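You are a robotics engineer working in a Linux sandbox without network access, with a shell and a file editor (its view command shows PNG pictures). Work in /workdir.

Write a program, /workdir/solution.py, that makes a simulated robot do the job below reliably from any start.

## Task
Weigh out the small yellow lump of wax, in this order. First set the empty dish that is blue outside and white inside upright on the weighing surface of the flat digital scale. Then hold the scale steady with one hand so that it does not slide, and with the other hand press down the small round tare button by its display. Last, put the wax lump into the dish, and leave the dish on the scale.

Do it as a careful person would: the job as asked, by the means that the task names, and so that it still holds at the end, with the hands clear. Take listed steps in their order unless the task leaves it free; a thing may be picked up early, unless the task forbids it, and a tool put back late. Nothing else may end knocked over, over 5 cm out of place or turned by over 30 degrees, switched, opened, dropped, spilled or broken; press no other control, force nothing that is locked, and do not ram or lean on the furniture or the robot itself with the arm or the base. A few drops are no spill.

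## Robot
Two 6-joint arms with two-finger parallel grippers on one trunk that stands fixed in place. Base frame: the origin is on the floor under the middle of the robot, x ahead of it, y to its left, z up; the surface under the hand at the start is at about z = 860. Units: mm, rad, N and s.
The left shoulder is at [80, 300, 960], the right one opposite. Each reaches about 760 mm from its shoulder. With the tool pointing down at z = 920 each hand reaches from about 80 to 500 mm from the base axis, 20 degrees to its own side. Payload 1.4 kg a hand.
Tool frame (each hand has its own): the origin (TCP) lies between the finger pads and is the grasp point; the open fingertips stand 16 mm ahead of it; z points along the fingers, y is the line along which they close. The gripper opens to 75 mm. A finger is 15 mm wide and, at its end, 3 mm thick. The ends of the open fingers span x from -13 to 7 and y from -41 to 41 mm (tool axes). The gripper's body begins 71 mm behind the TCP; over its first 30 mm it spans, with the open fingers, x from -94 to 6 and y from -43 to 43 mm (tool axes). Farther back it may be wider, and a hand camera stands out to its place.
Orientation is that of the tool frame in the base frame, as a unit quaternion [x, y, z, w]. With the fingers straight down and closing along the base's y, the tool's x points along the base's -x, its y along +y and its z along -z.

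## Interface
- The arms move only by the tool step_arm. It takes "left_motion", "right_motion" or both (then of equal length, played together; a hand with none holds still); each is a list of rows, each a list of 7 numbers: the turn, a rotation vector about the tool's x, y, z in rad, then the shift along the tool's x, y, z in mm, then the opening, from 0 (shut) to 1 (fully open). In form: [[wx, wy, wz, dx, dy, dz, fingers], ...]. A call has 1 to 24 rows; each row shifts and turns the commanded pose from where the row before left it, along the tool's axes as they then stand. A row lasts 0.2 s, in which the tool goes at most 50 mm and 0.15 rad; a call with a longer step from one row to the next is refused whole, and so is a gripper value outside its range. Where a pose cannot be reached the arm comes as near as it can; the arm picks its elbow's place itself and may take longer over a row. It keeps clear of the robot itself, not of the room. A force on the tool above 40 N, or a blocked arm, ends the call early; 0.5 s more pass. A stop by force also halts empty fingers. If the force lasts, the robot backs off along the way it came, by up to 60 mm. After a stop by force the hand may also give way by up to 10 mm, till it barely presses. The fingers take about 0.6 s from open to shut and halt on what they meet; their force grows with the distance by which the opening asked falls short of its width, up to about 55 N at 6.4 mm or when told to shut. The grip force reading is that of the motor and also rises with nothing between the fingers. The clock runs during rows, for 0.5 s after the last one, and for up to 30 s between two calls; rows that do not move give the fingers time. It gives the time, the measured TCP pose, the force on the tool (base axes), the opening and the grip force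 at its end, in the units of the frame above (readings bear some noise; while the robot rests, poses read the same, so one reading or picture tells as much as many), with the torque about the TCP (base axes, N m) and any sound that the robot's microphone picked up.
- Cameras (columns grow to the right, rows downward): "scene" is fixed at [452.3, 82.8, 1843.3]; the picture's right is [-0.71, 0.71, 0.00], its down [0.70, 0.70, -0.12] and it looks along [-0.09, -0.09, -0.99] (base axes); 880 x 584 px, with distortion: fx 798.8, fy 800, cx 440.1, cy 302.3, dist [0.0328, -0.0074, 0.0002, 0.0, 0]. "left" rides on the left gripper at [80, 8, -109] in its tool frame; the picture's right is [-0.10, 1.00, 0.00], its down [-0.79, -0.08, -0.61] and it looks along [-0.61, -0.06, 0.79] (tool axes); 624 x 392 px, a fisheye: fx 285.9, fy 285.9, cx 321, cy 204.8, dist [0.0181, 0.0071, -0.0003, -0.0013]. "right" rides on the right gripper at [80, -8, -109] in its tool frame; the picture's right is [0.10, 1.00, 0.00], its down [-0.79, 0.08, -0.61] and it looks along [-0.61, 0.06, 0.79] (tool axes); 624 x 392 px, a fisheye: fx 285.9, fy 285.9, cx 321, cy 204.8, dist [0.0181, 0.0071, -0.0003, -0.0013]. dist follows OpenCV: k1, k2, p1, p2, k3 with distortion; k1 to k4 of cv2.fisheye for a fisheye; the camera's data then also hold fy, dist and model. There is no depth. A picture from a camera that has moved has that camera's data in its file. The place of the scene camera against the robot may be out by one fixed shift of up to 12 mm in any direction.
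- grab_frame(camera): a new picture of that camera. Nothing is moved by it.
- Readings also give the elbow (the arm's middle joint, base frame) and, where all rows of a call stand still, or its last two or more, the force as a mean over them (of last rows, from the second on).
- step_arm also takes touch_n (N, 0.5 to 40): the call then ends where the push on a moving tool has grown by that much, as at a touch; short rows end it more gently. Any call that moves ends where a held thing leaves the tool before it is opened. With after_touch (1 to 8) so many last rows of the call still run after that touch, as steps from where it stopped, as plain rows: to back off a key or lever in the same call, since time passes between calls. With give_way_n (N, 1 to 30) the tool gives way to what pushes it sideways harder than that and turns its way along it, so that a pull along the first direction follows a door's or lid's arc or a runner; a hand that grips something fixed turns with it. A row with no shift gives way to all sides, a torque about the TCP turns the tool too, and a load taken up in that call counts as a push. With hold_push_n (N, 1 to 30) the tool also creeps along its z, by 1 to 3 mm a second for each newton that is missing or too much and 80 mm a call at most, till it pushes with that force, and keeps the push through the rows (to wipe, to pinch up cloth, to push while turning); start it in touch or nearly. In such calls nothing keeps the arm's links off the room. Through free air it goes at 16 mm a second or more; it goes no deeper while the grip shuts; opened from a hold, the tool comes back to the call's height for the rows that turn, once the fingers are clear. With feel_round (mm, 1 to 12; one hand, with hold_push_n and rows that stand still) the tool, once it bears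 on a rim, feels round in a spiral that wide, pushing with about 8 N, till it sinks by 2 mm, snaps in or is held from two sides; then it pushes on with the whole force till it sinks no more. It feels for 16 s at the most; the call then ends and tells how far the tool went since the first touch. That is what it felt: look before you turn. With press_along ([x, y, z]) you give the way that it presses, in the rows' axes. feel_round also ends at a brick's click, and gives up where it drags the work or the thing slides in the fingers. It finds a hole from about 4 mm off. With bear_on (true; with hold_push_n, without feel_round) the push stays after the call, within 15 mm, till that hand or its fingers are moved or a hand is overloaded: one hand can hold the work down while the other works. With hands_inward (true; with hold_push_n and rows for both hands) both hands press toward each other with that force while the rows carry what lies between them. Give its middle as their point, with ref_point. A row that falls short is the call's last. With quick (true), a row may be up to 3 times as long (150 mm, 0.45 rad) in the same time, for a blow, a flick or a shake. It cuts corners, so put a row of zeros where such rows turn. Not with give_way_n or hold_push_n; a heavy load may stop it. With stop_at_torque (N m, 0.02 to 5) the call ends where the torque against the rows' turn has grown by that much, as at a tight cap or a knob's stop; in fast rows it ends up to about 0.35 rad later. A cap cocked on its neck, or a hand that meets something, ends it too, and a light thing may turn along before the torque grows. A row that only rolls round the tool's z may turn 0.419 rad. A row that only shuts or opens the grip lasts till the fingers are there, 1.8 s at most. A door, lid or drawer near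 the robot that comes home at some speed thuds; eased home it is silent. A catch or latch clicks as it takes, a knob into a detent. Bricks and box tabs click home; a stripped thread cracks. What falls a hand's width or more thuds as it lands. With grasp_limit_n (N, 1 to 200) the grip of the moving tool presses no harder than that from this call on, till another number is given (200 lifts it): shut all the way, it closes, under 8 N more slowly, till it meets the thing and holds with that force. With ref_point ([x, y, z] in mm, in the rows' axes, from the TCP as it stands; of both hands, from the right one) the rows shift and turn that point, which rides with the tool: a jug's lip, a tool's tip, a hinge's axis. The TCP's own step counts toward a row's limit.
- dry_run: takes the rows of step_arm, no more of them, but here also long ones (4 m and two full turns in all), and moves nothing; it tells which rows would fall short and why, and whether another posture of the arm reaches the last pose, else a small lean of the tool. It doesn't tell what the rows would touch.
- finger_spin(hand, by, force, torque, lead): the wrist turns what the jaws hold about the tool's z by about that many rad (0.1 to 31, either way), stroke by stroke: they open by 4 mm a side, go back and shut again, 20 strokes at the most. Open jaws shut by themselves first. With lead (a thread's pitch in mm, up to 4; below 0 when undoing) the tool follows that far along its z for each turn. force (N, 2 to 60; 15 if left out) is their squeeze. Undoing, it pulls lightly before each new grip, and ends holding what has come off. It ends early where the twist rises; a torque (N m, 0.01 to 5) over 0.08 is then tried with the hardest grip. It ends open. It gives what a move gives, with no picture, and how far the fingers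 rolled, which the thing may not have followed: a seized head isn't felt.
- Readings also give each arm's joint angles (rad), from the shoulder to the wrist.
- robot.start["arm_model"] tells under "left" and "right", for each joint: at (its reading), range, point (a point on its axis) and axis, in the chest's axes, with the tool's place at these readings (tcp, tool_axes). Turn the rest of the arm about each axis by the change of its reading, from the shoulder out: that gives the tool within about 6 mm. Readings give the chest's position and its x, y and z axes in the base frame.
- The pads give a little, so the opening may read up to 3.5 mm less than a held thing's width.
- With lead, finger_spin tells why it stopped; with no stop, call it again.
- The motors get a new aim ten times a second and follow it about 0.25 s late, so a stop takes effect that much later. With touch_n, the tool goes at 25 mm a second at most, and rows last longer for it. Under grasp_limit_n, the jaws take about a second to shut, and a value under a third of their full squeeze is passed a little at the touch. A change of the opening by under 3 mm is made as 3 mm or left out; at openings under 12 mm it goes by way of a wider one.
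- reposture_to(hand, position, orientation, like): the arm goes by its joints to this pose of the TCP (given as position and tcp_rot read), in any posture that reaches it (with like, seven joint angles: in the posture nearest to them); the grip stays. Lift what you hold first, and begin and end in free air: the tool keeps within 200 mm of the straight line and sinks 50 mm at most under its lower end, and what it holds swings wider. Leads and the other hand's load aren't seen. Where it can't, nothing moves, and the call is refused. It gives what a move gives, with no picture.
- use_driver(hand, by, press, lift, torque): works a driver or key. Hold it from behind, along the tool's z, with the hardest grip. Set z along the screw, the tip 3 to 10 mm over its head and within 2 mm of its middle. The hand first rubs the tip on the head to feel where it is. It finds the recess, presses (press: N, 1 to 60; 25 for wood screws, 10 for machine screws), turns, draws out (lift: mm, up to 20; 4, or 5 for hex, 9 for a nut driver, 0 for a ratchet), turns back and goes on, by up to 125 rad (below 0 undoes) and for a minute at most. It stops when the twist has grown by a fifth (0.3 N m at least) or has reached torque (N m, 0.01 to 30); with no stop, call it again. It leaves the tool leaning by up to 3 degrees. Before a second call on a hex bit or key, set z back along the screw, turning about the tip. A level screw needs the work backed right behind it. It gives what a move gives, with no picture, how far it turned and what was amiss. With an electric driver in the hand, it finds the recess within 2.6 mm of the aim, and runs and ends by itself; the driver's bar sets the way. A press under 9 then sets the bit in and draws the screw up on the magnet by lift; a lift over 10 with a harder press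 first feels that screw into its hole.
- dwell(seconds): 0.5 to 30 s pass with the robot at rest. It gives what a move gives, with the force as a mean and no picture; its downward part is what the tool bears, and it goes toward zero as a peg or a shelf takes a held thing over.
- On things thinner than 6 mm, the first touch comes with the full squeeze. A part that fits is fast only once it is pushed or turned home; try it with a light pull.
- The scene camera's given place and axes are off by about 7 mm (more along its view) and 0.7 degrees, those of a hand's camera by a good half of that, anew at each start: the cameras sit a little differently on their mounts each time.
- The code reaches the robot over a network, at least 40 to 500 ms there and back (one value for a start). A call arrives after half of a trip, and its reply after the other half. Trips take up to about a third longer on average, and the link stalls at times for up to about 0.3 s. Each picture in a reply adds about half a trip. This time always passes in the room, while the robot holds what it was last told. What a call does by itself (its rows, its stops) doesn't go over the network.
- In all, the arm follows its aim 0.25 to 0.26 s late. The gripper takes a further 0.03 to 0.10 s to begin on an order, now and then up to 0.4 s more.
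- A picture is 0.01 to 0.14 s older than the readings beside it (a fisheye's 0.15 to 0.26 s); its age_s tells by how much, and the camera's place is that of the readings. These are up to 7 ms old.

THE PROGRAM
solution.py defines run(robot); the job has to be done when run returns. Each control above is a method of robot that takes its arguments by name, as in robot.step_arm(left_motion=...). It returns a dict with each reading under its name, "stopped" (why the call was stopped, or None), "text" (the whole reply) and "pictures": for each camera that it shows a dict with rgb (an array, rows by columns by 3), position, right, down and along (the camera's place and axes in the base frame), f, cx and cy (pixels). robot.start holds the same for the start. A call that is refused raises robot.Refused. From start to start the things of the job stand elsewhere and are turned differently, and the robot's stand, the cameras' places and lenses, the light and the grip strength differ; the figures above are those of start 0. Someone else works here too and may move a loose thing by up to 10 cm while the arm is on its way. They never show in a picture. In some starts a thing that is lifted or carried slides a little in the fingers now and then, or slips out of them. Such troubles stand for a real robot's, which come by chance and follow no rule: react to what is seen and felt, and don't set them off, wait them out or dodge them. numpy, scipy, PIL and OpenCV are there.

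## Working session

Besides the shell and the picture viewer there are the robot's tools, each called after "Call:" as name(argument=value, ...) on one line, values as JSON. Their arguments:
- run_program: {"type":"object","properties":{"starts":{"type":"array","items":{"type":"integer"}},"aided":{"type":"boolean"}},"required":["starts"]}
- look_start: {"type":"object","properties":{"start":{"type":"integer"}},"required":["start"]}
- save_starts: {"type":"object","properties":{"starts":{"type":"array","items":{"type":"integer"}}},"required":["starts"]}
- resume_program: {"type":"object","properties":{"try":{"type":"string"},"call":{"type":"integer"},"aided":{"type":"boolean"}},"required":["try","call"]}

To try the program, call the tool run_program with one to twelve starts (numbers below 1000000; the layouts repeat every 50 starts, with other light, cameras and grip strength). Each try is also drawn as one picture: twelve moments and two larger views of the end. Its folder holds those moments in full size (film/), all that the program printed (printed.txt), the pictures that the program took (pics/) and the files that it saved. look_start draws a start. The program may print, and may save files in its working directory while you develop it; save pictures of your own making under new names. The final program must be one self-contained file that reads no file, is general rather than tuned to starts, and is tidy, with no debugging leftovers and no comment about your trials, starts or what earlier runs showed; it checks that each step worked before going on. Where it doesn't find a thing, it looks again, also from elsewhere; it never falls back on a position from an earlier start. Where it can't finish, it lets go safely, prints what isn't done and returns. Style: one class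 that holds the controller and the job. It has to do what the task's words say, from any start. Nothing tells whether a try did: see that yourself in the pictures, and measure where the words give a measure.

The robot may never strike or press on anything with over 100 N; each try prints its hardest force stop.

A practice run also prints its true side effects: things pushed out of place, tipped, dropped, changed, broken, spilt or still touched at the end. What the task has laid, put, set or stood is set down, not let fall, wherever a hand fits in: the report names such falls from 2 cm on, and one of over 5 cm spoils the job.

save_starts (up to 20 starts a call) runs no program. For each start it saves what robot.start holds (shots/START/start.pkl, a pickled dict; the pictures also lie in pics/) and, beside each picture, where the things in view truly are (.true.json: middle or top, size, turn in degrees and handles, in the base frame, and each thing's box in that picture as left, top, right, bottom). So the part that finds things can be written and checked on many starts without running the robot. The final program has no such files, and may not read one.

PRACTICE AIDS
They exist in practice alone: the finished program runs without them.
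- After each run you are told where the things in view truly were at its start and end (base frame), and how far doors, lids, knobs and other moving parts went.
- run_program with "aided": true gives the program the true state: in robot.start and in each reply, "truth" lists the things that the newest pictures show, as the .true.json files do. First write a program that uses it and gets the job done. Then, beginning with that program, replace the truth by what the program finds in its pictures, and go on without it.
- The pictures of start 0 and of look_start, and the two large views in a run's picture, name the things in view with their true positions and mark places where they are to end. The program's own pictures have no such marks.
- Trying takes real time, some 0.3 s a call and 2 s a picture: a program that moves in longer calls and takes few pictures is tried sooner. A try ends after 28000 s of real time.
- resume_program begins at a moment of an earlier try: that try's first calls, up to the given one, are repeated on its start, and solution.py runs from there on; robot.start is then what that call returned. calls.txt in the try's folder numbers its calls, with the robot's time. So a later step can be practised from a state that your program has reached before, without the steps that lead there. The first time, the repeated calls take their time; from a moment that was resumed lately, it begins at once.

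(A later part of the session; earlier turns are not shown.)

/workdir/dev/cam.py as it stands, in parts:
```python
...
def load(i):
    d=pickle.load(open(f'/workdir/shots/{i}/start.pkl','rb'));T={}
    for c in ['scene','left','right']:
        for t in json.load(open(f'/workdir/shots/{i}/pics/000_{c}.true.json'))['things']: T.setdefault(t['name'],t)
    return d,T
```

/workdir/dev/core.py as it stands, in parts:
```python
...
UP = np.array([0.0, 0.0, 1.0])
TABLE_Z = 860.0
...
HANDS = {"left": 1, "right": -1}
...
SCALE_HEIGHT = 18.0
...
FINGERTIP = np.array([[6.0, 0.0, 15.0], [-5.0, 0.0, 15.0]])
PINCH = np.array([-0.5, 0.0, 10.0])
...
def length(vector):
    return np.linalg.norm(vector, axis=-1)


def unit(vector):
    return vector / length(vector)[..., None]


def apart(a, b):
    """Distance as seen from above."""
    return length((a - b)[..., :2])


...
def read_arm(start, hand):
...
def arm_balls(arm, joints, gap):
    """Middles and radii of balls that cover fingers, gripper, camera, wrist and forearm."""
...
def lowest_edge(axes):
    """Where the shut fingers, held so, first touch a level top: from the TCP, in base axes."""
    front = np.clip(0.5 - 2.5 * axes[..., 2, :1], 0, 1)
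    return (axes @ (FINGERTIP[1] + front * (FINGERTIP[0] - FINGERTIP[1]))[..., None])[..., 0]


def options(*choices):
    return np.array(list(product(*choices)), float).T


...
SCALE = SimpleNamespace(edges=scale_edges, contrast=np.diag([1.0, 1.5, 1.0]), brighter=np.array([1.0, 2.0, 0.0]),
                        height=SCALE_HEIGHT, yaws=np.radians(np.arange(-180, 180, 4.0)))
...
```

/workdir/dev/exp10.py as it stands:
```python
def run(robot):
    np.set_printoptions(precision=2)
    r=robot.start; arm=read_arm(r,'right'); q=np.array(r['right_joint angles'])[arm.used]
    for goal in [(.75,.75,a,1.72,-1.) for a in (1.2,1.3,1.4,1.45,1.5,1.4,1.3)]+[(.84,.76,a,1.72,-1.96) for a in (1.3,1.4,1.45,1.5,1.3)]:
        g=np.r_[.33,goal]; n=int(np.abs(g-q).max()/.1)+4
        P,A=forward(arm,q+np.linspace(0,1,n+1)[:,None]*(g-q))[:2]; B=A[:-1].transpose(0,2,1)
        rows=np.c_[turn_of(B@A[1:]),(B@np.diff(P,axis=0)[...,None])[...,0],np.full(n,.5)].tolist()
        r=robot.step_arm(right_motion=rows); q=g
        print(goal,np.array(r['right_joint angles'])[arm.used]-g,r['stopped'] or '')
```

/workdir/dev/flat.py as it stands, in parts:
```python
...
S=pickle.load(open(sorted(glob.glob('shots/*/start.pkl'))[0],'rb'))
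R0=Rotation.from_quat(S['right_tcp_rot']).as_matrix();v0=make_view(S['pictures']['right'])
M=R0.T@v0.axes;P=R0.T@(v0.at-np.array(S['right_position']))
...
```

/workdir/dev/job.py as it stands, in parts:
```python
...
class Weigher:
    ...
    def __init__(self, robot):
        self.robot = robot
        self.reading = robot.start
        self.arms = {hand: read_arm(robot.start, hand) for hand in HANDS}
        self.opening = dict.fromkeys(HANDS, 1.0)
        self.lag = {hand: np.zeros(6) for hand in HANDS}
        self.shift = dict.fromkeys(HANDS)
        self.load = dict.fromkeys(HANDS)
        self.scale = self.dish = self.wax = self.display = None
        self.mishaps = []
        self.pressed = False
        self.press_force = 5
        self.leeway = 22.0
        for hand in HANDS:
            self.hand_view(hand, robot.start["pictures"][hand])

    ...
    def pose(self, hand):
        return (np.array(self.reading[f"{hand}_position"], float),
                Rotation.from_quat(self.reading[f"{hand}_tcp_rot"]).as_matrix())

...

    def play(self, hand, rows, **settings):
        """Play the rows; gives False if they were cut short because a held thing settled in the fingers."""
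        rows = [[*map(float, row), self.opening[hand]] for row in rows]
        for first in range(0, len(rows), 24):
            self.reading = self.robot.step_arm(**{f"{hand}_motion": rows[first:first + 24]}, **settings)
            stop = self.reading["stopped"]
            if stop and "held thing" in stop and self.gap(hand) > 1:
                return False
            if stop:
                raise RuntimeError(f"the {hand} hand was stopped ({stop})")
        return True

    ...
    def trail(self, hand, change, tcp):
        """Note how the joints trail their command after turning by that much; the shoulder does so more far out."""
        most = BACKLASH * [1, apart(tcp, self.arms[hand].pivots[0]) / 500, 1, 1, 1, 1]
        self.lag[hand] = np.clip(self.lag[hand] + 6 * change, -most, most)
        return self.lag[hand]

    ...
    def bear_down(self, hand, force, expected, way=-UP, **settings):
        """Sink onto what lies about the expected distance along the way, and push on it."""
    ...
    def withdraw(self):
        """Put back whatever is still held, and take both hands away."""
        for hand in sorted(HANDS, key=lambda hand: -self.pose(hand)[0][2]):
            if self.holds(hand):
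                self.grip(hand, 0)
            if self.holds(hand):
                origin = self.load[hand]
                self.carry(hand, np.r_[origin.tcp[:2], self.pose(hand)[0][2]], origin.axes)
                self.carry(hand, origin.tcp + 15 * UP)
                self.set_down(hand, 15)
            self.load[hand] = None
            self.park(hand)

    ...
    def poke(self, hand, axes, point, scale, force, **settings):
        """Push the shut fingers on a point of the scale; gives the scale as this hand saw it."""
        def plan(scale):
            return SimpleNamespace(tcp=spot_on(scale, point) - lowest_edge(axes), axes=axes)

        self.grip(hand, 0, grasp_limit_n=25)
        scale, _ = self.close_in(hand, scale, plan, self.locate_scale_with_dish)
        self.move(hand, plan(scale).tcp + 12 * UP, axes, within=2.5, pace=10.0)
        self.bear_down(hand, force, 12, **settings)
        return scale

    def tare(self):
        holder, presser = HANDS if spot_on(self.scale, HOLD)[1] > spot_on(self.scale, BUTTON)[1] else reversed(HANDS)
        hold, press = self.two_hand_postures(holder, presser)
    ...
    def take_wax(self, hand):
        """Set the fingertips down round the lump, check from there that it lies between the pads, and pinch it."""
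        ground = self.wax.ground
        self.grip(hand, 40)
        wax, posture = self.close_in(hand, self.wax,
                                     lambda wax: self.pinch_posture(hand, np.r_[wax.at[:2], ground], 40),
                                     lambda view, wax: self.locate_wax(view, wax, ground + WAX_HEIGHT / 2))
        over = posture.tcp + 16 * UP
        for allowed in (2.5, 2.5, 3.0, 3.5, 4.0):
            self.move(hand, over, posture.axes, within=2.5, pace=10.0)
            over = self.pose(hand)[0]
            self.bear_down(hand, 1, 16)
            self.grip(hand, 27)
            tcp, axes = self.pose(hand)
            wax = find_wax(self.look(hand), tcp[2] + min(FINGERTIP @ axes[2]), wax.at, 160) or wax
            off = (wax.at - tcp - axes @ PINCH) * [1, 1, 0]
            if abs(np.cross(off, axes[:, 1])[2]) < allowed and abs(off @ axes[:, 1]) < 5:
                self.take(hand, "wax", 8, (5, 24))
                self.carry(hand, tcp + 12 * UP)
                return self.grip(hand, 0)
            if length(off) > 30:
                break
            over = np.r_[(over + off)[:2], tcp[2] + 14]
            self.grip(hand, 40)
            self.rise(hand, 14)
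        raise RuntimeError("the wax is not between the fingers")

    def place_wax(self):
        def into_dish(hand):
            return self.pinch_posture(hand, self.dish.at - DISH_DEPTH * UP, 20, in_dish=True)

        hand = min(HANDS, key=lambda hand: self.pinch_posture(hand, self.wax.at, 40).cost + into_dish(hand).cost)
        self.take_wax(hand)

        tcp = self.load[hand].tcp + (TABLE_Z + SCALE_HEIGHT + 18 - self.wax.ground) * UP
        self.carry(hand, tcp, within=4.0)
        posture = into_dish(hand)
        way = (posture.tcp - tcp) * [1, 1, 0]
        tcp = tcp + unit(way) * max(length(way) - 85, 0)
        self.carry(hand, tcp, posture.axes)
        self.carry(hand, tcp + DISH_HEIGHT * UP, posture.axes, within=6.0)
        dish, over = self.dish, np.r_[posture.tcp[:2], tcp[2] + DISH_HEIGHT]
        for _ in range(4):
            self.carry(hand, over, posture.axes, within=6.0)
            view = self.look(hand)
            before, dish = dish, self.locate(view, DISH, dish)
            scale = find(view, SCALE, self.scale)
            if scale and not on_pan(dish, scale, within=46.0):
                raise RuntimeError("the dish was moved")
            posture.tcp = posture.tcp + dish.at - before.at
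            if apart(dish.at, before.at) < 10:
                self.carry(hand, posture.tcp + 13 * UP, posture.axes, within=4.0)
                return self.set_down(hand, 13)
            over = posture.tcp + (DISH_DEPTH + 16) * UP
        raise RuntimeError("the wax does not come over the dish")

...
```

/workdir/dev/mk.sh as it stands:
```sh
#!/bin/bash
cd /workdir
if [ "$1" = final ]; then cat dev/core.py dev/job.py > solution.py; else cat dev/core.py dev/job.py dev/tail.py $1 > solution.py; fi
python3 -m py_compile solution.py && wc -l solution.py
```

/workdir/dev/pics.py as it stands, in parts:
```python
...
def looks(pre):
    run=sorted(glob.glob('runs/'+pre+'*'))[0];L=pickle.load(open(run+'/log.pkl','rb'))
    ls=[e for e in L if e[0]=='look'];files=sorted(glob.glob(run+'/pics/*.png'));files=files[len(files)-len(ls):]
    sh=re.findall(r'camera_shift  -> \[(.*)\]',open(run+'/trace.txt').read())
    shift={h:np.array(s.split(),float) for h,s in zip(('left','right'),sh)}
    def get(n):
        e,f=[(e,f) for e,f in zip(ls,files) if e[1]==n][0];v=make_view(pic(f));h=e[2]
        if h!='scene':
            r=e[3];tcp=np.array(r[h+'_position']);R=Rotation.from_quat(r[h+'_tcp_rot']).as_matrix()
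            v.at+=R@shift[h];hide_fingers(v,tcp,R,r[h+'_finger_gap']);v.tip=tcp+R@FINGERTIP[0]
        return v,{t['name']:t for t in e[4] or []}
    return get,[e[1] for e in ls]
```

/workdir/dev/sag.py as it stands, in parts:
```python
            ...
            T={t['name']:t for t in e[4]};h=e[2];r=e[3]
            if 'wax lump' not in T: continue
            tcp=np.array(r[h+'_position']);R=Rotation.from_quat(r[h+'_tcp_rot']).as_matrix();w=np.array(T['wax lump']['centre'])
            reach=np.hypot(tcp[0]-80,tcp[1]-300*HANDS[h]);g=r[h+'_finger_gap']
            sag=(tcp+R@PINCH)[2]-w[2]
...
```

View /workdir/viz/a.png

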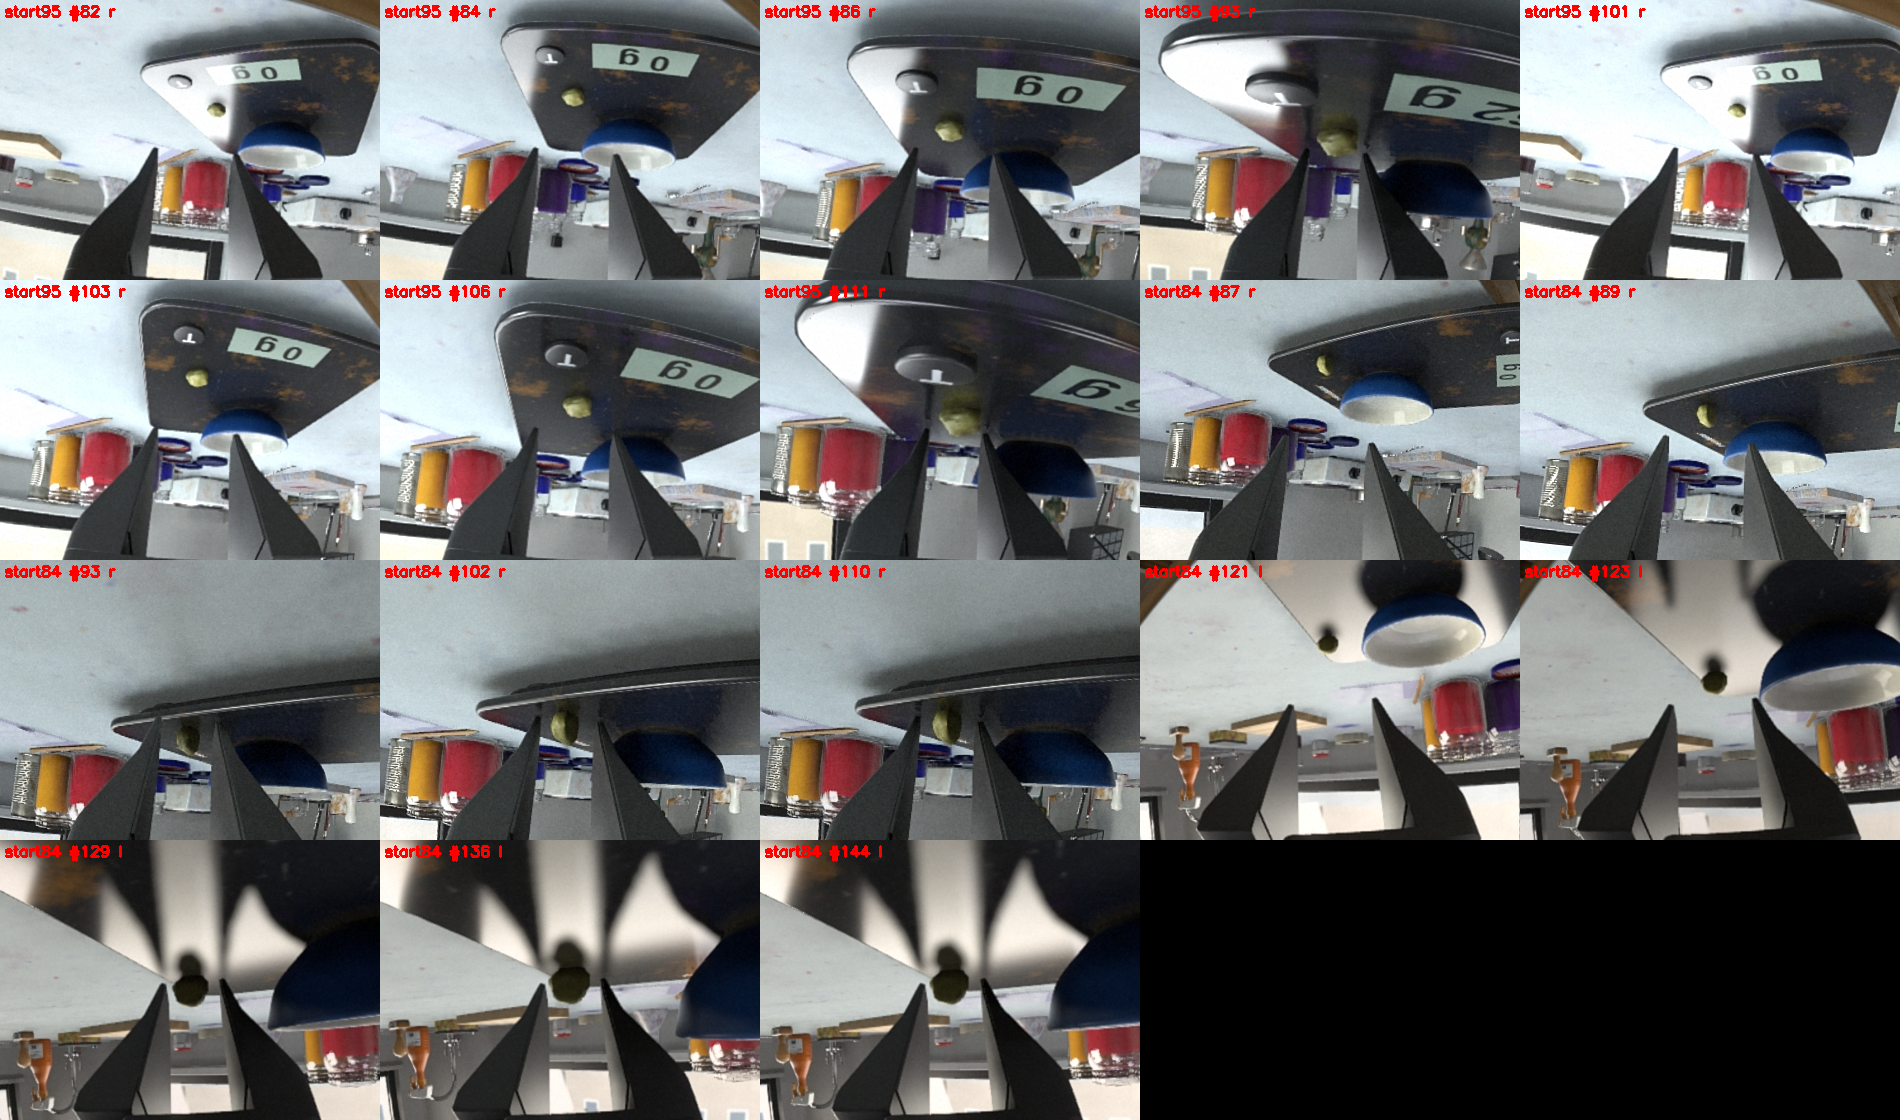

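```bash
cd /workdir; ls runs/042_start81/film; cat > dev/hh.py <<'E'
import sys,pickle,glob
sys.path.insert(0,'dev')
exec(open('dev/core.py').read()+open('dev/job.py').read())
np.set_printoptions(precision=0,suppress=True,linewidth=200)
S=pickle.load(open(sorted(glob.glob('shots/*/start.pkl'))[0],'rb'))
arms={h:read_arm(S,h) for h in HANDS}
for run in sorted(sum([glob.glob('runs/'+p+'*/log.pkl') for p in sys.argv[1:]],[])):
    L=[e for e in pickle.load(open(run,'rb')) if e[0]=='step']
    for i,e in enumerate(L):
        if e[2].get('hold_push_n',0) in (5,7,9,11):
            r=e[3];B={h:arm_balls(arms[h],np.array(r[h+'_joint angles'])[arms[h].used][None],0) for h in HANDS}
            d=length(B['left'][0][0][:,None]-B['right'][0][0])-B['left'][1][:,None]-B['right'][1]
            z=[x[3]['right_position'][2]-r['right_position'][2] for x in L[i+1:i+3]]
            dl=np.array(L[i+2][3]['left_position'])-np.array(L[i-6][3]['left_position'])
            print(run[5:-8],'gap %.0f'%d.min(),np.unravel_index(d.argmin(),d.shape),'rise',np.array(z),'F',np.array(L[i+1][3]['right_force']),'slide',np.array(r['right_position'])-L[i-1][3]['right_position'],'joints',np.round(r['right_joint angles'],1).tolist())
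E
python3 dev/hh.py 027 038 041 042 | sed 's/np.int64//g'
```

```text
00_0s.png
01_12s.png
02_29s.png
03_42s.png
04_69s.png
05_85s.png
06_106s.png
07_128s.png
08_145s.png
09_169s.png
10_200s.png
11_215s.png
027_start65 gap 38 ((6), (7)) rise [ 7. 36.] F [4. 0. 0.] slide [  1.   1. -12.] joints [0.3, 0.9, 0.0, 0.8, 1.1, 1.6, -0.0]
027_start67 gap 39 ((12), (12)) rise [19. 30.] F [-1.  0. -2.] slide [  0.   0. -14.] joints [0.3, 0.8, 0.0, 1.1, 1.1, 1.4, 0.9]
027_start68 gap 42 ((12), (12)) rise [20. 29.] F [ 0. -0. -0.] slide [ -1.   0. -14.] joints [0.0, 0.3, 0.0, 1.8, 0.9, 1.4, 0.4]
027_start69 gap 26 ((12), (12)) rise [22. 30.] F [ 0. -1. -2.] slide [  2.   0. -11.] joints [0.1, 0.2, 0.0, 2.0, 0.8, 1.4, 0.4]
027_start71 gap 50 ((12), (12)) rise [18. 31.] F [ 1.  0. -2.] slide [  0.   1. -12.] joints [0.3, 0.4, 0.0, 1.7, 0.9, 1.4, 0.9]
027_start72 gap 43 ((12), (12)) rise [20. 31.] F [ 1. -1. -2.] slide [  0.   0. -11.] joints [0.1, 0.4, 0.0, 1.6, 0.9, 1.4, 0.4]
027_start73 gap 43 ((12), (12)) rise [20. 29.] F [ 1. -1. -1.] slide [  1.   1. -10.] joints [0.5, 0.5, 0.0, 1.6, 0.9, 1.4, 0.9]
027_start74 gap 57 ((12), (12)) rise [20. 30.] F [ 1.  0. -3.] slide [  0.  -0. -10.] joints [0.2, 0.3, 0.0, 1.8, 0.9, 1.4, 0.9]
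027_start75 gap 45 ((12), (12)) rise [18. 32.] F [-1.  0. -2.] slide [  0.   0. -12.] joints [0.2, 0.6, 0.0, 1.5, 1.0, 1.4, 0.9]
027_start76 gap 34 ((12), (12)) rise [19. 33.] F [ 0. -0. -2.] slide [  0.   0. -12.] joints [0.3, 0.7, 0.0, 1.2, 1.1, 1.4, 0.9]
038_start58 gap 46 ((6), (12)) rise [19. 33.] F [ 0.  0. -3.] slide [  0.   1. -13.] joints [0.4, 0.8, 0.0, 1.1, 1.0, 1.4, 1.5]
038_start69 gap 27 ((12), (12)) rise [22. 30.] F [ 0. -0. -2.] slide [  0.  -0. -14.] joints [0.1, 0.2, 0.0, 2.0, 0.8, 1.4, 0.4]
038_start72 gap 43 ((12), (12)) rise [19. 31.] F [ 0. -1. -3.] slide [  1.   0. -15.] joints [0.1, 0.4, 0.0, 1.6, 0.9, 1.4, 0.4]
038_start77 gap 50 ((12), (12)) rise [19. 30.] F [-0.  0. -1.] slide [  1.   0. -16.] joints [0.2, 0.6, 0.0, 1.4, 1.0, 1.4, 0.4]
038_start78 gap 50 ((12), (12)) rise [15. 28.] F [-6. -3. -1.] slide [  1.   0. -12.] joints [0.3, 0.8, 0.0, 1.0, 1.0, 1.4, 1.4]
038_start79 gap 41 ((12), (12)) rise [19. 28.] F [-1. -0. -1.] slide [ -0.   1. -12.] joints [0.1, 0.6, 0.0, 1.4, 1.0, 1.4, 0.4]
041_start145 gap 43 ((6), (12)) rise [23. 22.] F [-11.  -3.  -2.] slide [ -2.   1. -14.] joints [0.2, 1.0, 0.0, 0.7, 1.0, 1.3, 1.5]
041_start31 gap 54 ((12), (12)) rise [18. 31.] F [-2. -1. -3.] slide [  1.   1. -16.] joints [0.5, 0.9, 0.0, 1.0, 0.8, 1.3, 1.4]
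041_start34 gap 49 ((8), (7)) rise [19. 26.] F [-4. -3. -1.] slide [ -2.  -0. -13.] joints [0.5, 0.9, 0.0, 1.0, 1.0, 1.3, 1.4]
041_start45 gap 31 ((6), (8)) rise [ 7. 35.] F [-12.  -6.  -2.] slide [ -0.  -0. -10.] joints [0.5, 1.0, 0.0, 0.8, 0.9, 1.6, -1.5]
041_start58 gap 61 ((12), (12)) rise [12. 27.] F [-6. -3. -2.] slide [  1.   1. -13.] joints [0.4, 0.9, 0.0, 0.9, 1.1, 1.4, 0.9]
041_start95 gap 37 ((6), (12)) rise [17. 20.] F [-9. -2. -2.] slide [ 2.  1. -9.] joints [0.2, 1.0, 0.0, 0.7, 0.9, 1.3, 1.5]
042_start145 gap 40 ((6), (12)) rise [20. 29.] F [-3. -1. -0.] slide [ -2.  -0. -15.] joints [0.2, 1.0, 0.0, 0.7, 1.0, 1.3, 1.5]
042_start195 gap 40 ((12), (12)) rise [19. 27.] F [-7. -1.  0.] slide [  3.   2. -11.] joints [0.2, 1.0, 0.0, 0.9, 0.8, 1.1, 1.4]
042_start45 gap 31 ((6), (8)) rise [14. 44.] F [3. 2. 1.] slide [ -1.  -0. -11.] joints [0.5, 1.0, 0.0, 0.8, 1.0, 1.6, -1.5]
042_start81 gap 41 ((12), (12)) rise [ 3. 10.] F [-4. -1. -4.] slide [  5.   4. -14.] joints [0.5, 0.9, 0.0, 0.9, 0.8, 1.3, 1.5]
042_start84 gap 45 ((8), (7)) rise [16. 26.] F [-5. -3. -1.] slide [ -0.   0. -12.] joints [0.5, 0.9, 0.0, 1.0, 1.0, 1.3, 1.4]
042_start95 gap 40 ((6), (12)) rise [16. 37.] F [-3. -2. -2.] slide [ -2.   0. -15.] joints [0.2, 1.0, 0.0, 0.7, 1.0, 1.3, 1.5]
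```

View /workdir/runs/042_start81/film.png

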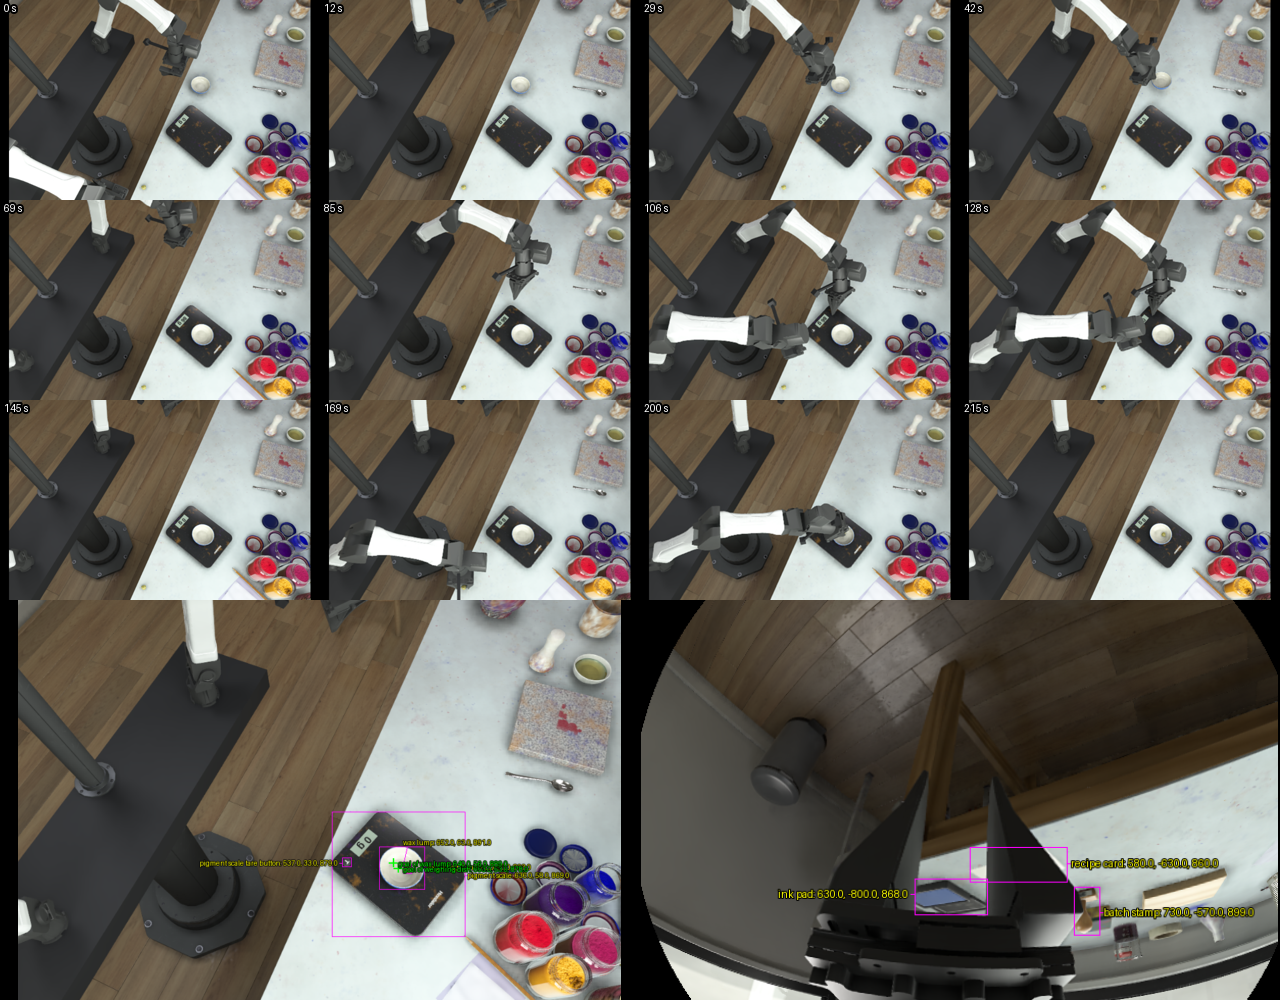

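```bash
cd /workdir; cat > dev/sag2.py <<'E'
import sys,pickle,glob,re,numpy as np
sys.path.insert(0,'dev')
from core import *
rows=[]
for run in sorted(glob.glob('runs/02[567]*/log.pkl')+glob.glob('runs/03[38]*/log.pkl')+glob.glob('runs/04*/log.pkl')):
    L=pickle.load(open(run,'rb'));pick=poke=None
    txt=open(run[:-7]+'trace.txt').read()
    for e in L:
        if e[0]=='step' and e[2].get('hold_push_n',0) in (5,7,9) and 'right_motion' in e[2]:
            r=e[3];tcp=np.array(r['right_position']);R=Rotation.from_quat(r['right_tcp_rot']).as_matrix()
            pre=txt[:txt.index('#%d t'%e[1])];z=[m for m in re.findall(r'fit SCALE -> <at=\[(.*?)\]',pre)][-1]
            poke=(np.hypot(tcp[0]-80,tcp[1]+300),float(z.split()[2])-878,(tcp+lowest_edge(R))[2]-879)
        if e[0]=='look' and e[2]=='right' and e[4] and poke:
            T={t['name']:t for t in e[4]};h=e[2];r=e[3]
            if 'wax lump' not in T: continue
            tcp=np.array(r[h+'_position']);R=Rotation.from_quat(r[h+'_tcp_rot']).as_matrix();w=np.array(T['wax lump']['centre'])
            reach=np.hypot(tcp[0]-80,tcp[1]-300*HANDS[h]);g=r[h+'_finger_gap']
            if 25<g<29 and w[2]<870: pick=(reach,tcp[2]+min(FINGERTIP@R[2])-860,(tcp+R@PINCH)[2]-w[2])
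            if 10<g<20 and w[2]>900 and pick:
                rows.append((run[5:-8],*poke,*pick[:2],reach,(tcp+R@PINCH)[2]-w[2]-pick[2]+pick[1]));break
rows.sort(key=lambda r:r[6])
for r in rows: print('%-13s poke r%3.0f see%4.0f touch%4.0f | pick r%3.0f %4.0f | dish r%3.0f %4.0f'%r)
E
python3 dev/sag2.py
```

```text
038_start69   poke r288 see   2 touch   1 | pick r519    4 | dish r405    1
027_start73   poke r387 see  12 touch   5 | pick r369    0 | dish r426    8
027_start72   poke r355 see   0 touch   1 | pick r448    5 | dish r436    6
038_start72   poke r356 see   1 touch   1 | pick r435    5 | dish r447    7
027_start68   poke r324 see   1 touch   1 | pick r527    3 | dish r456    4
027_start75   poke r398 see  -0 touch   1 | pick r387    1 | dish r458   10
026_start64   poke r420 see   2 touch   2 | pick r342    2 | dish r466    7
025_start53   poke r418 see  -1 touch  -1 | pick r402    0 | dish r469    5
026_start59   poke r425 see   1 touch   2 | pick r379    2 | dish r474    6
038_start79   poke r392 see  -4 touch  -2 | pick r531   -3 | dish r485   -1
027_start74   poke r339 see  -2 touch   1 | pick r516    4 | dish r489    1
027_start76   poke r442 see  -1 touch   1 | pick r429    2 | dish r490    5
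027_start71   poke r363 see  -2 touch  -0 | pick r520    0 | dish r492    1
026_start56   poke r388 see  -2 touch  -1 | pick r521   -0 | dish r495   -0
025_start70   poke r445 see  -4 touch  -2 | pick r438    2 | dish r499    1
026_start57   poke r460 see  -4 touch  -2 | pick r401    1 | dish r509   -8
038_start77   poke r391 see   3 touch   4 | pick r500    3 | dish r509    7
033_start25   poke r395 see  -1 touch   1 | pick r595   11 | dish r514    7
033_start1    poke r405 see  -5 touch  -1 | pick r438   -0 | dish r516   -6
027_start67   poke r450 see  -1 touch   0 | pick r444   -1 | dish r519   -3
033_start0    poke r404 see   2 touch   2 | pick r455    3 | dish r522    7
026_start66   poke r454 see  -2 touch   0 | pick r491    1 | dish r532    0
026_start63   poke r468 see   5 touch   4 | pick r515   11 | dish r546   14
027_start65   poke r483 see  -0 touch   1 | pick r557    5 | dish r557    5
041_start58   poke r503 see  -2 touch  -1 | pick r598   -3 | dish r600   -6
038_start58   poke r502 see  -3 touch  -1 | pick r605   -3 | dish r604   -2
038_start78   poke r505 see   2 touch   2 | pick r428   -1 | dish r613    1
041_start34   poke r513 see  -6 touch  -5 | pick r518   -2 | dish r620   -9
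041_start31   poke r563 see  -2 touch  -3 | pick r446   -1 | dish r660   -5
042_start81   poke r569 see  -4 touch  -3 | pick r440   -2 | dish r665   -6
041_start45   poke r572 see   4 touch   7 | pick r487    3 | dish r673   19
041_start95   poke r577 see  10 touch  12 | pick r486    3 | dish r675   19
042_start195  poke r570 see  10 touch  12 | pick r479    3 | dish r675   20
041_start145  poke r572 see  11 touch  12 | pick r478    2 | dish r677   19
042_start145  poke r569 see  11 touch  12 | pick r477    2 | dish r679   18
042_start45   poke r574 see   4 touch   8 | pick r483    3 | dish r680   18
```

```bash
cd /workdir; python3 - <<'E'
def edit(p,pairs):
    s=open(p).read()
    for old,new in pairs:
        assert s.count(old)==1,old; s=s.replace(old,new)
    open(p,'w').write(s)
edit('dev/core.py',[('''def options(*choices):''','''def tip_height(tcp, axes):
    return tcp[2] + min(FINGERTIP @ axes[2])


def options(*choices):''')])
edit('dev/job.py',[
('''        self.shift = dict.fromkeys(HANDS)
''','''        self.softness = dict.fromkeys(HANDS, 0.0)
        self.shift = dict.fromkeys(HANDS)
'''),
('''    def play(self, hand, rows, **settings):''','''    def reach(self, hand, place):
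        return apart(place, self.arms[hand].pivots[0])

    def sag(self, hand, place):
        """How much lower than read the fingertips truly are at a place, judged by their touch on the scale."""
        return self.softness[hand] * self.reach(hand, place) ** 2

    def play(self, hand, rows, **settings):'''),
('''apart(tcp, self.arms[hand].pivots[0]) / 500''','''self.reach(hand, tcp) / 500'''),
('''        self.bear_down(hand, force, 12, **settings)
''','''        self.bear_down(hand, force, 12, **settings)
        tcp, axes = self.pose(hand)
        sag = np.clip(tip_height(tcp, axes) - TABLE_Z - SCALE_HEIGHT, -6, 13)
        self.softness[hand] = sag / max(self.reach(hand, tcp), 400) ** 2
'''),
('''        ground = self.wax.ground
''','''        ground = self.wax.ground + self.sag(hand, self.wax.at)
'''),
('''tcp[2] + min(FINGERTIP @ axes[2]), wax.at''','''tip_height(tcp, axes), wax.at'''),
('''        tcp = self.load[hand].tcp + (TABLE_Z + SCALE_HEIGHT + 18 - self.wax.ground) * UP
''','''        origin = self.load[hand]
        sinks = self.sag(hand, self.dish.at) - (tip_height(origin.tcp, origin.axes) - self.wax.ground)
        tcp = origin.tcp + (TABLE_Z + SCALE_HEIGHT + 18 - self.wax.ground) * UP
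'''),
('''        tcp = tcp + unit(way) * max(length(way) - 85, 0)
''','''        tcp = tcp + unit(way) * max(length(way) - 85, 0) + max(sinks, 0) * UP
'''),
])
E
dev/mk.sh; awk 'length>120' dev/core.py dev/job.py
```

```text
1101 solution.py
```

Call:
run_program(starts=[95,245,295,84,73,63], aided=true)

```text
start 95: the program ran to its end; ended at 232 s after 94 calls; force stops 0; side effects: none; picture: runs/043_start95/film.png
truly, at the start (base frame, mm): weighing dish middle [653.0, 238.0, 875.0], turned 3.0 degrees; pigment scale pan top [683.0, 7.0, 878.0], turned -61.0 degrees; pigment scale middle [667.0, -2.0, 869.0], turned -61.0 degrees; pigment scale tare button middle [619.0, -92.0, 879.0], slid to -0.0 (shut 0.0, open 2.0); wax lump middle [559.0, -272.0, 865.0], turned 103.0 degrees; recipe card middle [630.0, -680.0, 860.0], its own corners [[588.0, -619.0, 860.0], [597.0, -746.0, 860.0], [672.0, -741.0, 860.0], [663.0, -614.0, 860.0]], 100% lying open
truly, at the end (base frame, mm): weighing dish middle [680.0, 11.0, 893.0], turned -28.0 degrees; pigment scale pan top [683.0, 7.0, 878.0], turned -61.0 degrees; pigment scale middle [667.0, -2.0, 869.0], turned -61.0 degrees; pigment scale tare button middle [619.0, -92.0, 879.0], slid to -0.0 (shut 0.0, open 2.0); wax lump middle [694.0, 18.0, 891.0], turned 14.0 degrees; recipe card middle [630.0, -680.0, 860.0], its own corners [[588.0, -619.0, 860.0], [597.0, -746.0, 860.0], [672.0, -741.0, 860.0], [663.0, -614.0, 860.0]], 100% lying open
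truly, parts that move: pigment scale tare button slides from 0 (shut) to 2 (open) mm: -0 at the start, -0 to 2 on the way, -0 at the end
The wax is weighed out.

start 245: the program ran to its end; ended at 648 s after 305 calls; force stops 0; side effects: none; picture: runs/043_start245/film.png
truly, at the start (base frame, mm): weighing dish middle [653.0, 238.0, 875.0], turned 3.0 degrees; pigment scale pan top [683.0, 7.0, 878.0], turned -61.0 degrees; pigment scale middle [667.0, -2.0, 869.0], turned -61.0 degrees; pigment scale tare button middle [619.0, -92.0, 879.0], slid to -0.0 (shut 0.0, open 2.0); wax lump middle [559.0, -272.0, 865.0], turned 103.0 degrees; recipe card middle [630.0, -680.0, 860.0], its own corners [[588.0, -619.0, 860.0], [597.0, -746.0, 860.0], [672.0, -741.0, 860.0], [663.0, -614.0, 860.0]], 100% lying open
truly, at the end (base frame, mm): weighing dish middle [710.0, 31.0, 893.0], turned -24.0 degrees; pigment scale pan top [683.0, 7.0, 878.0], turned -61.0 degrees; pigment scale middle [667.0, -2.0, 869.0], turned -61.0 degrees; pigment scale tare button middle [619.0, -92.0, 879.0], slid to -0.0 (shut 0.0, open 2.0); wax lump middle [673.0, -30.0, 883.0], turned 38.0 degrees; recipe card middle [630.0, -680.0, 860.0], its own corners [[588.0, -619.0, 860.0], [597.0, -746.0, 860.0], [672.0, -741.0, 860.0], [663.0, -614.0, 860.0]], 100% lying open
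truly, parts that move: pigment scale tare button slides from 0 (shut) to 2 (open) mm: -0 at the start, -0 to 2 on the way, -0 at the end
Trouble: the right hand was stopped (stopped in row 5 (right hand): the held thing left the tool; the commanded pose is now the measured one).
Trouble: the wax is not between the fingers.
Trouble: the left hand missed the wax.
Trouble: the left hand missed the wax.
Trouble: the left hand missed the wax.
Trouble: the left hand missed the wax.
Trouble: the left hand missed the wax.
Trouble: the left hand missed the wax.
Trouble: the left hand missed the wax.
Trouble: the left hand missed the wax.
Not done: put the wax into the dish.

start 295: the program ran to its end; ended at 234 s after 95 calls; force stops 0; side effects: none; picture: runs/043_start295/film.png
truly, at the start (base frame, mm): weighing dish middle [653.0, 238.0, 875.0], turned 3.0 degrees; pigment scale pan top [683.0, 7.0, 878.0], turned -61.0 degrees; pigment scale middle [667.0, -2.0, 869.0], turned -61.0 degrees; pigment scale tare button middle [619.0, -92.0, 879.0], slid to -0.0 (shut 0.0, open 2.0); wax lump middle [559.0, -272.0, 865.0], turned 103.0 degrees; recipe card middle [630.0, -680.0, 860.0], its own corners [[588.0, -619.0, 860.0], [597.0, -746.0, 860.0], [672.0, -741.0, 860.0], [663.0, -614.0, 860.0]], 100% lying open
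truly, at the end (base frame, mm): weighing dish middle [679.0, 14.0, 893.0], turned -15.0 degrees; pigment scale pan top [683.0, 7.0, 878.0], turned -61.0 degrees; pigment scale middle [667.0, -2.0, 869.0], turned -61.0 degrees; pigment scale tare button middle [619.0, -92.0, 879.0], slid to -0.0 (shut 0.0, open 2.0); wax lump middle [691.0, 21.0, 891.0], turned 12.0 degrees; recipe card middle [630.0, -680.0, 860.0], its own corners [[588.0, -619.0, 860.0], [597.0, -746.0, 860.0], [672.0, -741.0, 860.0], [663.0, -614.0, 860.0]], 100% lying open
truly, parts that move: pigment scale tare button slides from 0 (shut) to 2 (open) mm: -0 at the start, -0 to 2 on the way, -0 at the end
The wax is weighed out.

start 84: the program ran to its end; ended at 203 s after 85 calls; force stops 0; side effects: none; picture: runs/043_start84/film.png
truly, at the start (base frame, mm): weighing dish middle [635.0, 234.0, 875.0], turned 100.0 degrees; pigment scale pan top [603.0, 43.0, 878.0], turned -109.0 degrees; pigment scale middle [586.0, 49.0, 869.0], turned -109.0 degrees; pigment scale tare button middle [487.0, 25.0, 879.0], slid to -0.0 (shut 0.0, open 2.0); wax lump middle [585.0, -185.0, 865.0], turned -61.0 degrees; recipe card middle [580.0, -630.0, 860.0], its own corners [[538.0, -569.0, 860.0], [547.0, -696.0, 860.0], [622.0, -691.0, 860.0], [613.0, -564.0, 860.0]], 100% lying open; batch stamp middle [730.0, -570.0, 899.0], turned -90.0 degrees
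truly, at the end (base frame, mm): weighing dish middle [606.0, 38.0, 893.0], turned 89.0 degrees; pigment scale pan top [603.0, 43.0, 878.0], turned -109.0 degrees; pigment scale middle [586.0, 49.0, 869.0], turned -109.0 degrees; pigment scale tare button middle [487.0, 25.0, 879.0], slid to -0.0 (shut 0.0, open 2.0); wax lump middle [619.0, 53.0, 891.0], turned 114.0 degrees; recipe card middle [580.0, -630.0, 860.0], its own corners [[538.0, -569.0, 860.0], [547.0, -696.0, 860.0], [622.0, -691.0, 860.0], [613.0, -564.0, 860.0]], 100% lying open; ink pad middle [630.0, -800.0, 868.0], turned -90.0 degrees; batch stamp middle [730.0, -570.0, 899.0], turned -90.0 degrees
truly, parts that move: pigment scale tare button slides from 0 (shut) to 2 (open) mm: -0 at the start, -0 to 2 on the way, -0 at the end
The wax is weighed out.

start 73: the program ran to its end; ended at 178 s after 79 calls; force stops 0; side effects: none; picture: runs/043_start73/film.png
truly, at the start (base frame, mm): weighing dish middle [458.0, 284.0, 875.0], turned -162.0 degrees; pigment scale pan top [487.0, -37.0, 878.0], turned -111.0 degrees; pigment scale middle [470.0, -30.0, 869.0], turned -111.0 degrees; pigment scale tare button middle [370.0, -50.0, 879.0], slid to -0.0 (shut 0.0, open 2.0); wax lump middle [435.0, -208.0, 865.0], turned -139.0 degrees; white tissue middle [697.0, -224.0, 861.0], its own corners [[668.0, -150.0, 861.0], [627.0, -262.0, 860.0], [725.0, -298.0, 860.0], [766.0, -186.0, 862.0]], 100% lying open; lilac tissue middle [699.0, -203.0, 860.0], its own corners [[677.0, -126.0, 860.0], [626.0, -234.0, 860.0], [721.0, -279.0, 860.0], [772.0, -171.0, 860.0]], 100% lying open; pencil middle [721.0, -142.0, 863.0], turned 157.0 degrees; birch painting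 panel middle [730.0, -470.0, 869.0], turned -94.0 degrees; red pigment jar middle [732.0, -83.0, 917.0], turned -90.0 degrees; batch stamp middle [580.0, -670.0, 899.0], turned -90.0 degrees; pigment spoon middle [700.0, 275.0, 867.0], turned 5.0 degrees; ochre pigment jar middle [794.0, -128.0, 918.0], turned -90.0 degrees; granite grinding slab middle [715.0, 435.0, 870.0], turned -87.0 degrees; red-stained jar lid middle [697.0, 13.0, 865.0], turned 90.0 degrees
truly, at the end (base frame, mm): weighing dish middle [493.0, -45.0, 893.0], turned 161.0 degrees; pigment scale pan top [487.0, -37.0, 878.0], turned -111.0 degrees; pigment scale middle [470.0, -30.0, 869.0], turned -111.0 degrees; pigment scale tare button middle [370.0, -50.0, 879.0], slid to -0.0 (shut 0.0, open 2.0); wax lump middle [494.0, -37.0, 891.0], turned -111.0 degrees; recipe card middle [430.0, -730.0, 860.0], its own corners [[388.0, -669.0, 860.0], [397.0, -796.0, 860.0], [472.0, -791.0, 860.0], [463.0, -664.0, 860.0]], 100% lying open; porcelain muller middle [635.0, 610.0, 911.0], turned -90.0 degrees; granite grinding slab middle [715.0, 435.0, 870.0], turned -87.0 degrees; ink pad middle [480.0, -900.0, 868.0], turned -90.0 degrees; birch painting panel middle [730.0, -470.0, 869.0], turned -94.0 degrees
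truly, parts that move: pigment scale tare button slides from 0 (shut) to 2 (open) mm: -0 at the start, -0 to 2 on the way, -0 at the end
Trouble: the right hand was stopped (stopped in row 5 (right hand): the held thing left the tool; the commanded pose is now the measured one).
The wax is weighed out.

start 63: the program ran to its end; ended at 298 s after 121 calls; force stops 0; side effects: none; picture: runs/043_start63/film.png
truly, at the start (base frame, mm): weighing dish middle [537.0, 252.0, 875.0], turned 177.0 degrees; pigment scale pan top [560.0, -10.0, 878.0], turned -56.0 degrees; pigment scale middle [545.0, -20.0, 869.0], turned -56.0 degrees; pigment scale tare button middle [504.0, -114.0, 879.0], slid to -0.0 (shut 0.0, open 2.0); wax lump middle [584.0, -190.0, 865.0], turned 49.0 degrees; recipe card middle [530.0, -680.0, 860.0], its own corners [[488.0, -619.0, 860.0], [497.0, -746.0, 860.0], [572.0, -741.0, 860.0], [563.0, -614.0, 860.0]], 100% lying open; white tissue middle [797.0, -174.0, 861.0], its own corners [[768.0, -100.0, 861.0], [727.0, -212.0, 860.0], [825.0, -248.0, 860.0], [866.0, -136.0, 862.0]], 100% lying open; batch stamp middle [680.0, -620.0, 899.0], turned -90.0 degrees; pigment spoon middle [800.0, 325.0, 867.0], turned 5.0 degrees; lilac tissue middle [799.0, -153.0, 860.0], its own corners [[777.0, -76.0, 860.0], [726.0, -184.0, 860.0], [821.0, -229.0, 860.0], [872.0, -121.0, 860.0]], 100% lying open; birch painting panel middle [830.0, -420.0, 869.0], turned -94.0 degrees
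truly, at the end (base frame, mm): weighing dish middle [573.0, -19.0, 893.0], turned 154.0 degrees; pigment scale pan top [560.0, -10.0, 878.0], turned -56.0 degrees; pigment scale middle [545.0, -20.0, 869.0], turned -56.0 degrees; pigment scale tare button middle [504.0, -114.0, 879.0], slid to -0.0 (shut 0.0, open 2.0); wax lump middle [578.0, -18.0, 891.0], turned 45.0 degrees; recipe card middle [530.0, -680.0, 860.0], its own corners [[488.0, -619.0, 860.0], [497.0, -746.0, 860.0], [572.0, -741.0, 860.0], [563.0, -614.0, 860.0]], 100% lying open; batch stamp middle [680.0, -620.0, 899.0], turned -90.0 degrees; mortar middle [586.0, 810.0, 905.0], turned -60.0 degrees; ink pad middle [580.0, -850.0, 868.0], turned -90.0 degrees
truly, parts that move: pigment scale tare button slides from 0 (shut) to 2 (open) mm: -0 at the start, -0 to 2 on the way, -0 at the end
The wax is weighed out.
```

```bash
cd /workdir; ls; ls dev; md5sum solution.py dev/final_v1.py; cat dev/mk.sh; wc -l dev/core.py dev/job.py
```

```text
__pycache__
dev
pics
runs
shots
solution.py
start0
viz
cam.py
chk.py
core.py
core_b1.py
core_b2.py
core_b3.py
core_b4.py
disp.py
ed.py
exp10.py
exp11.py
exp12.py
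exp13.py
exp14.py
exp15.py
exp1_body.py
exp2.py
exp3.py
exp4.py
exp5.py
exp6.py
exp7.py
exp8.py
exp9.py
exp_head.py
exp_pre.py
final_v1.py
flat.py
flat2.py
hh.py
job.py
job_b1.py
job_b3.py
job_b4.py
kin.py
mk.sh
mont.py
ov.py
pics.py
plot.py
sag.py
sag2.py
sheet.py
show.py
summ.py
t1.py
t10.py
t11.py
t12.py
t13.py
t14.py
t15.py
t16.py
t17.py
t18.py
t19.py
t2.py
t20.py
t21.py
t22.py
t23.py
t24.py
t25.py
t26.py
t3.py
t4.py
t5.py
t6.py
t7.py
t8.py
t9.py
tail.py
tr.sh
track.py
v0.py
v1.py
588cb26daaaaba707434bdf6265cd812  solution.py
8a642c16e2e66884a19534db619a310a  dev/final_v1.py
#!/bin/bash
cd /workdir
if [ "$1" = final ]; then cat dev/core.py dev/job.py > solution.py; else cat dev/core.py dev/job.py dev/tail.py $1 > solution.py; fi
python3 -m py_compile solution.py && wc -l solution.py
  514 dev/core.py
  513 dev/job.py
 1027 total
```

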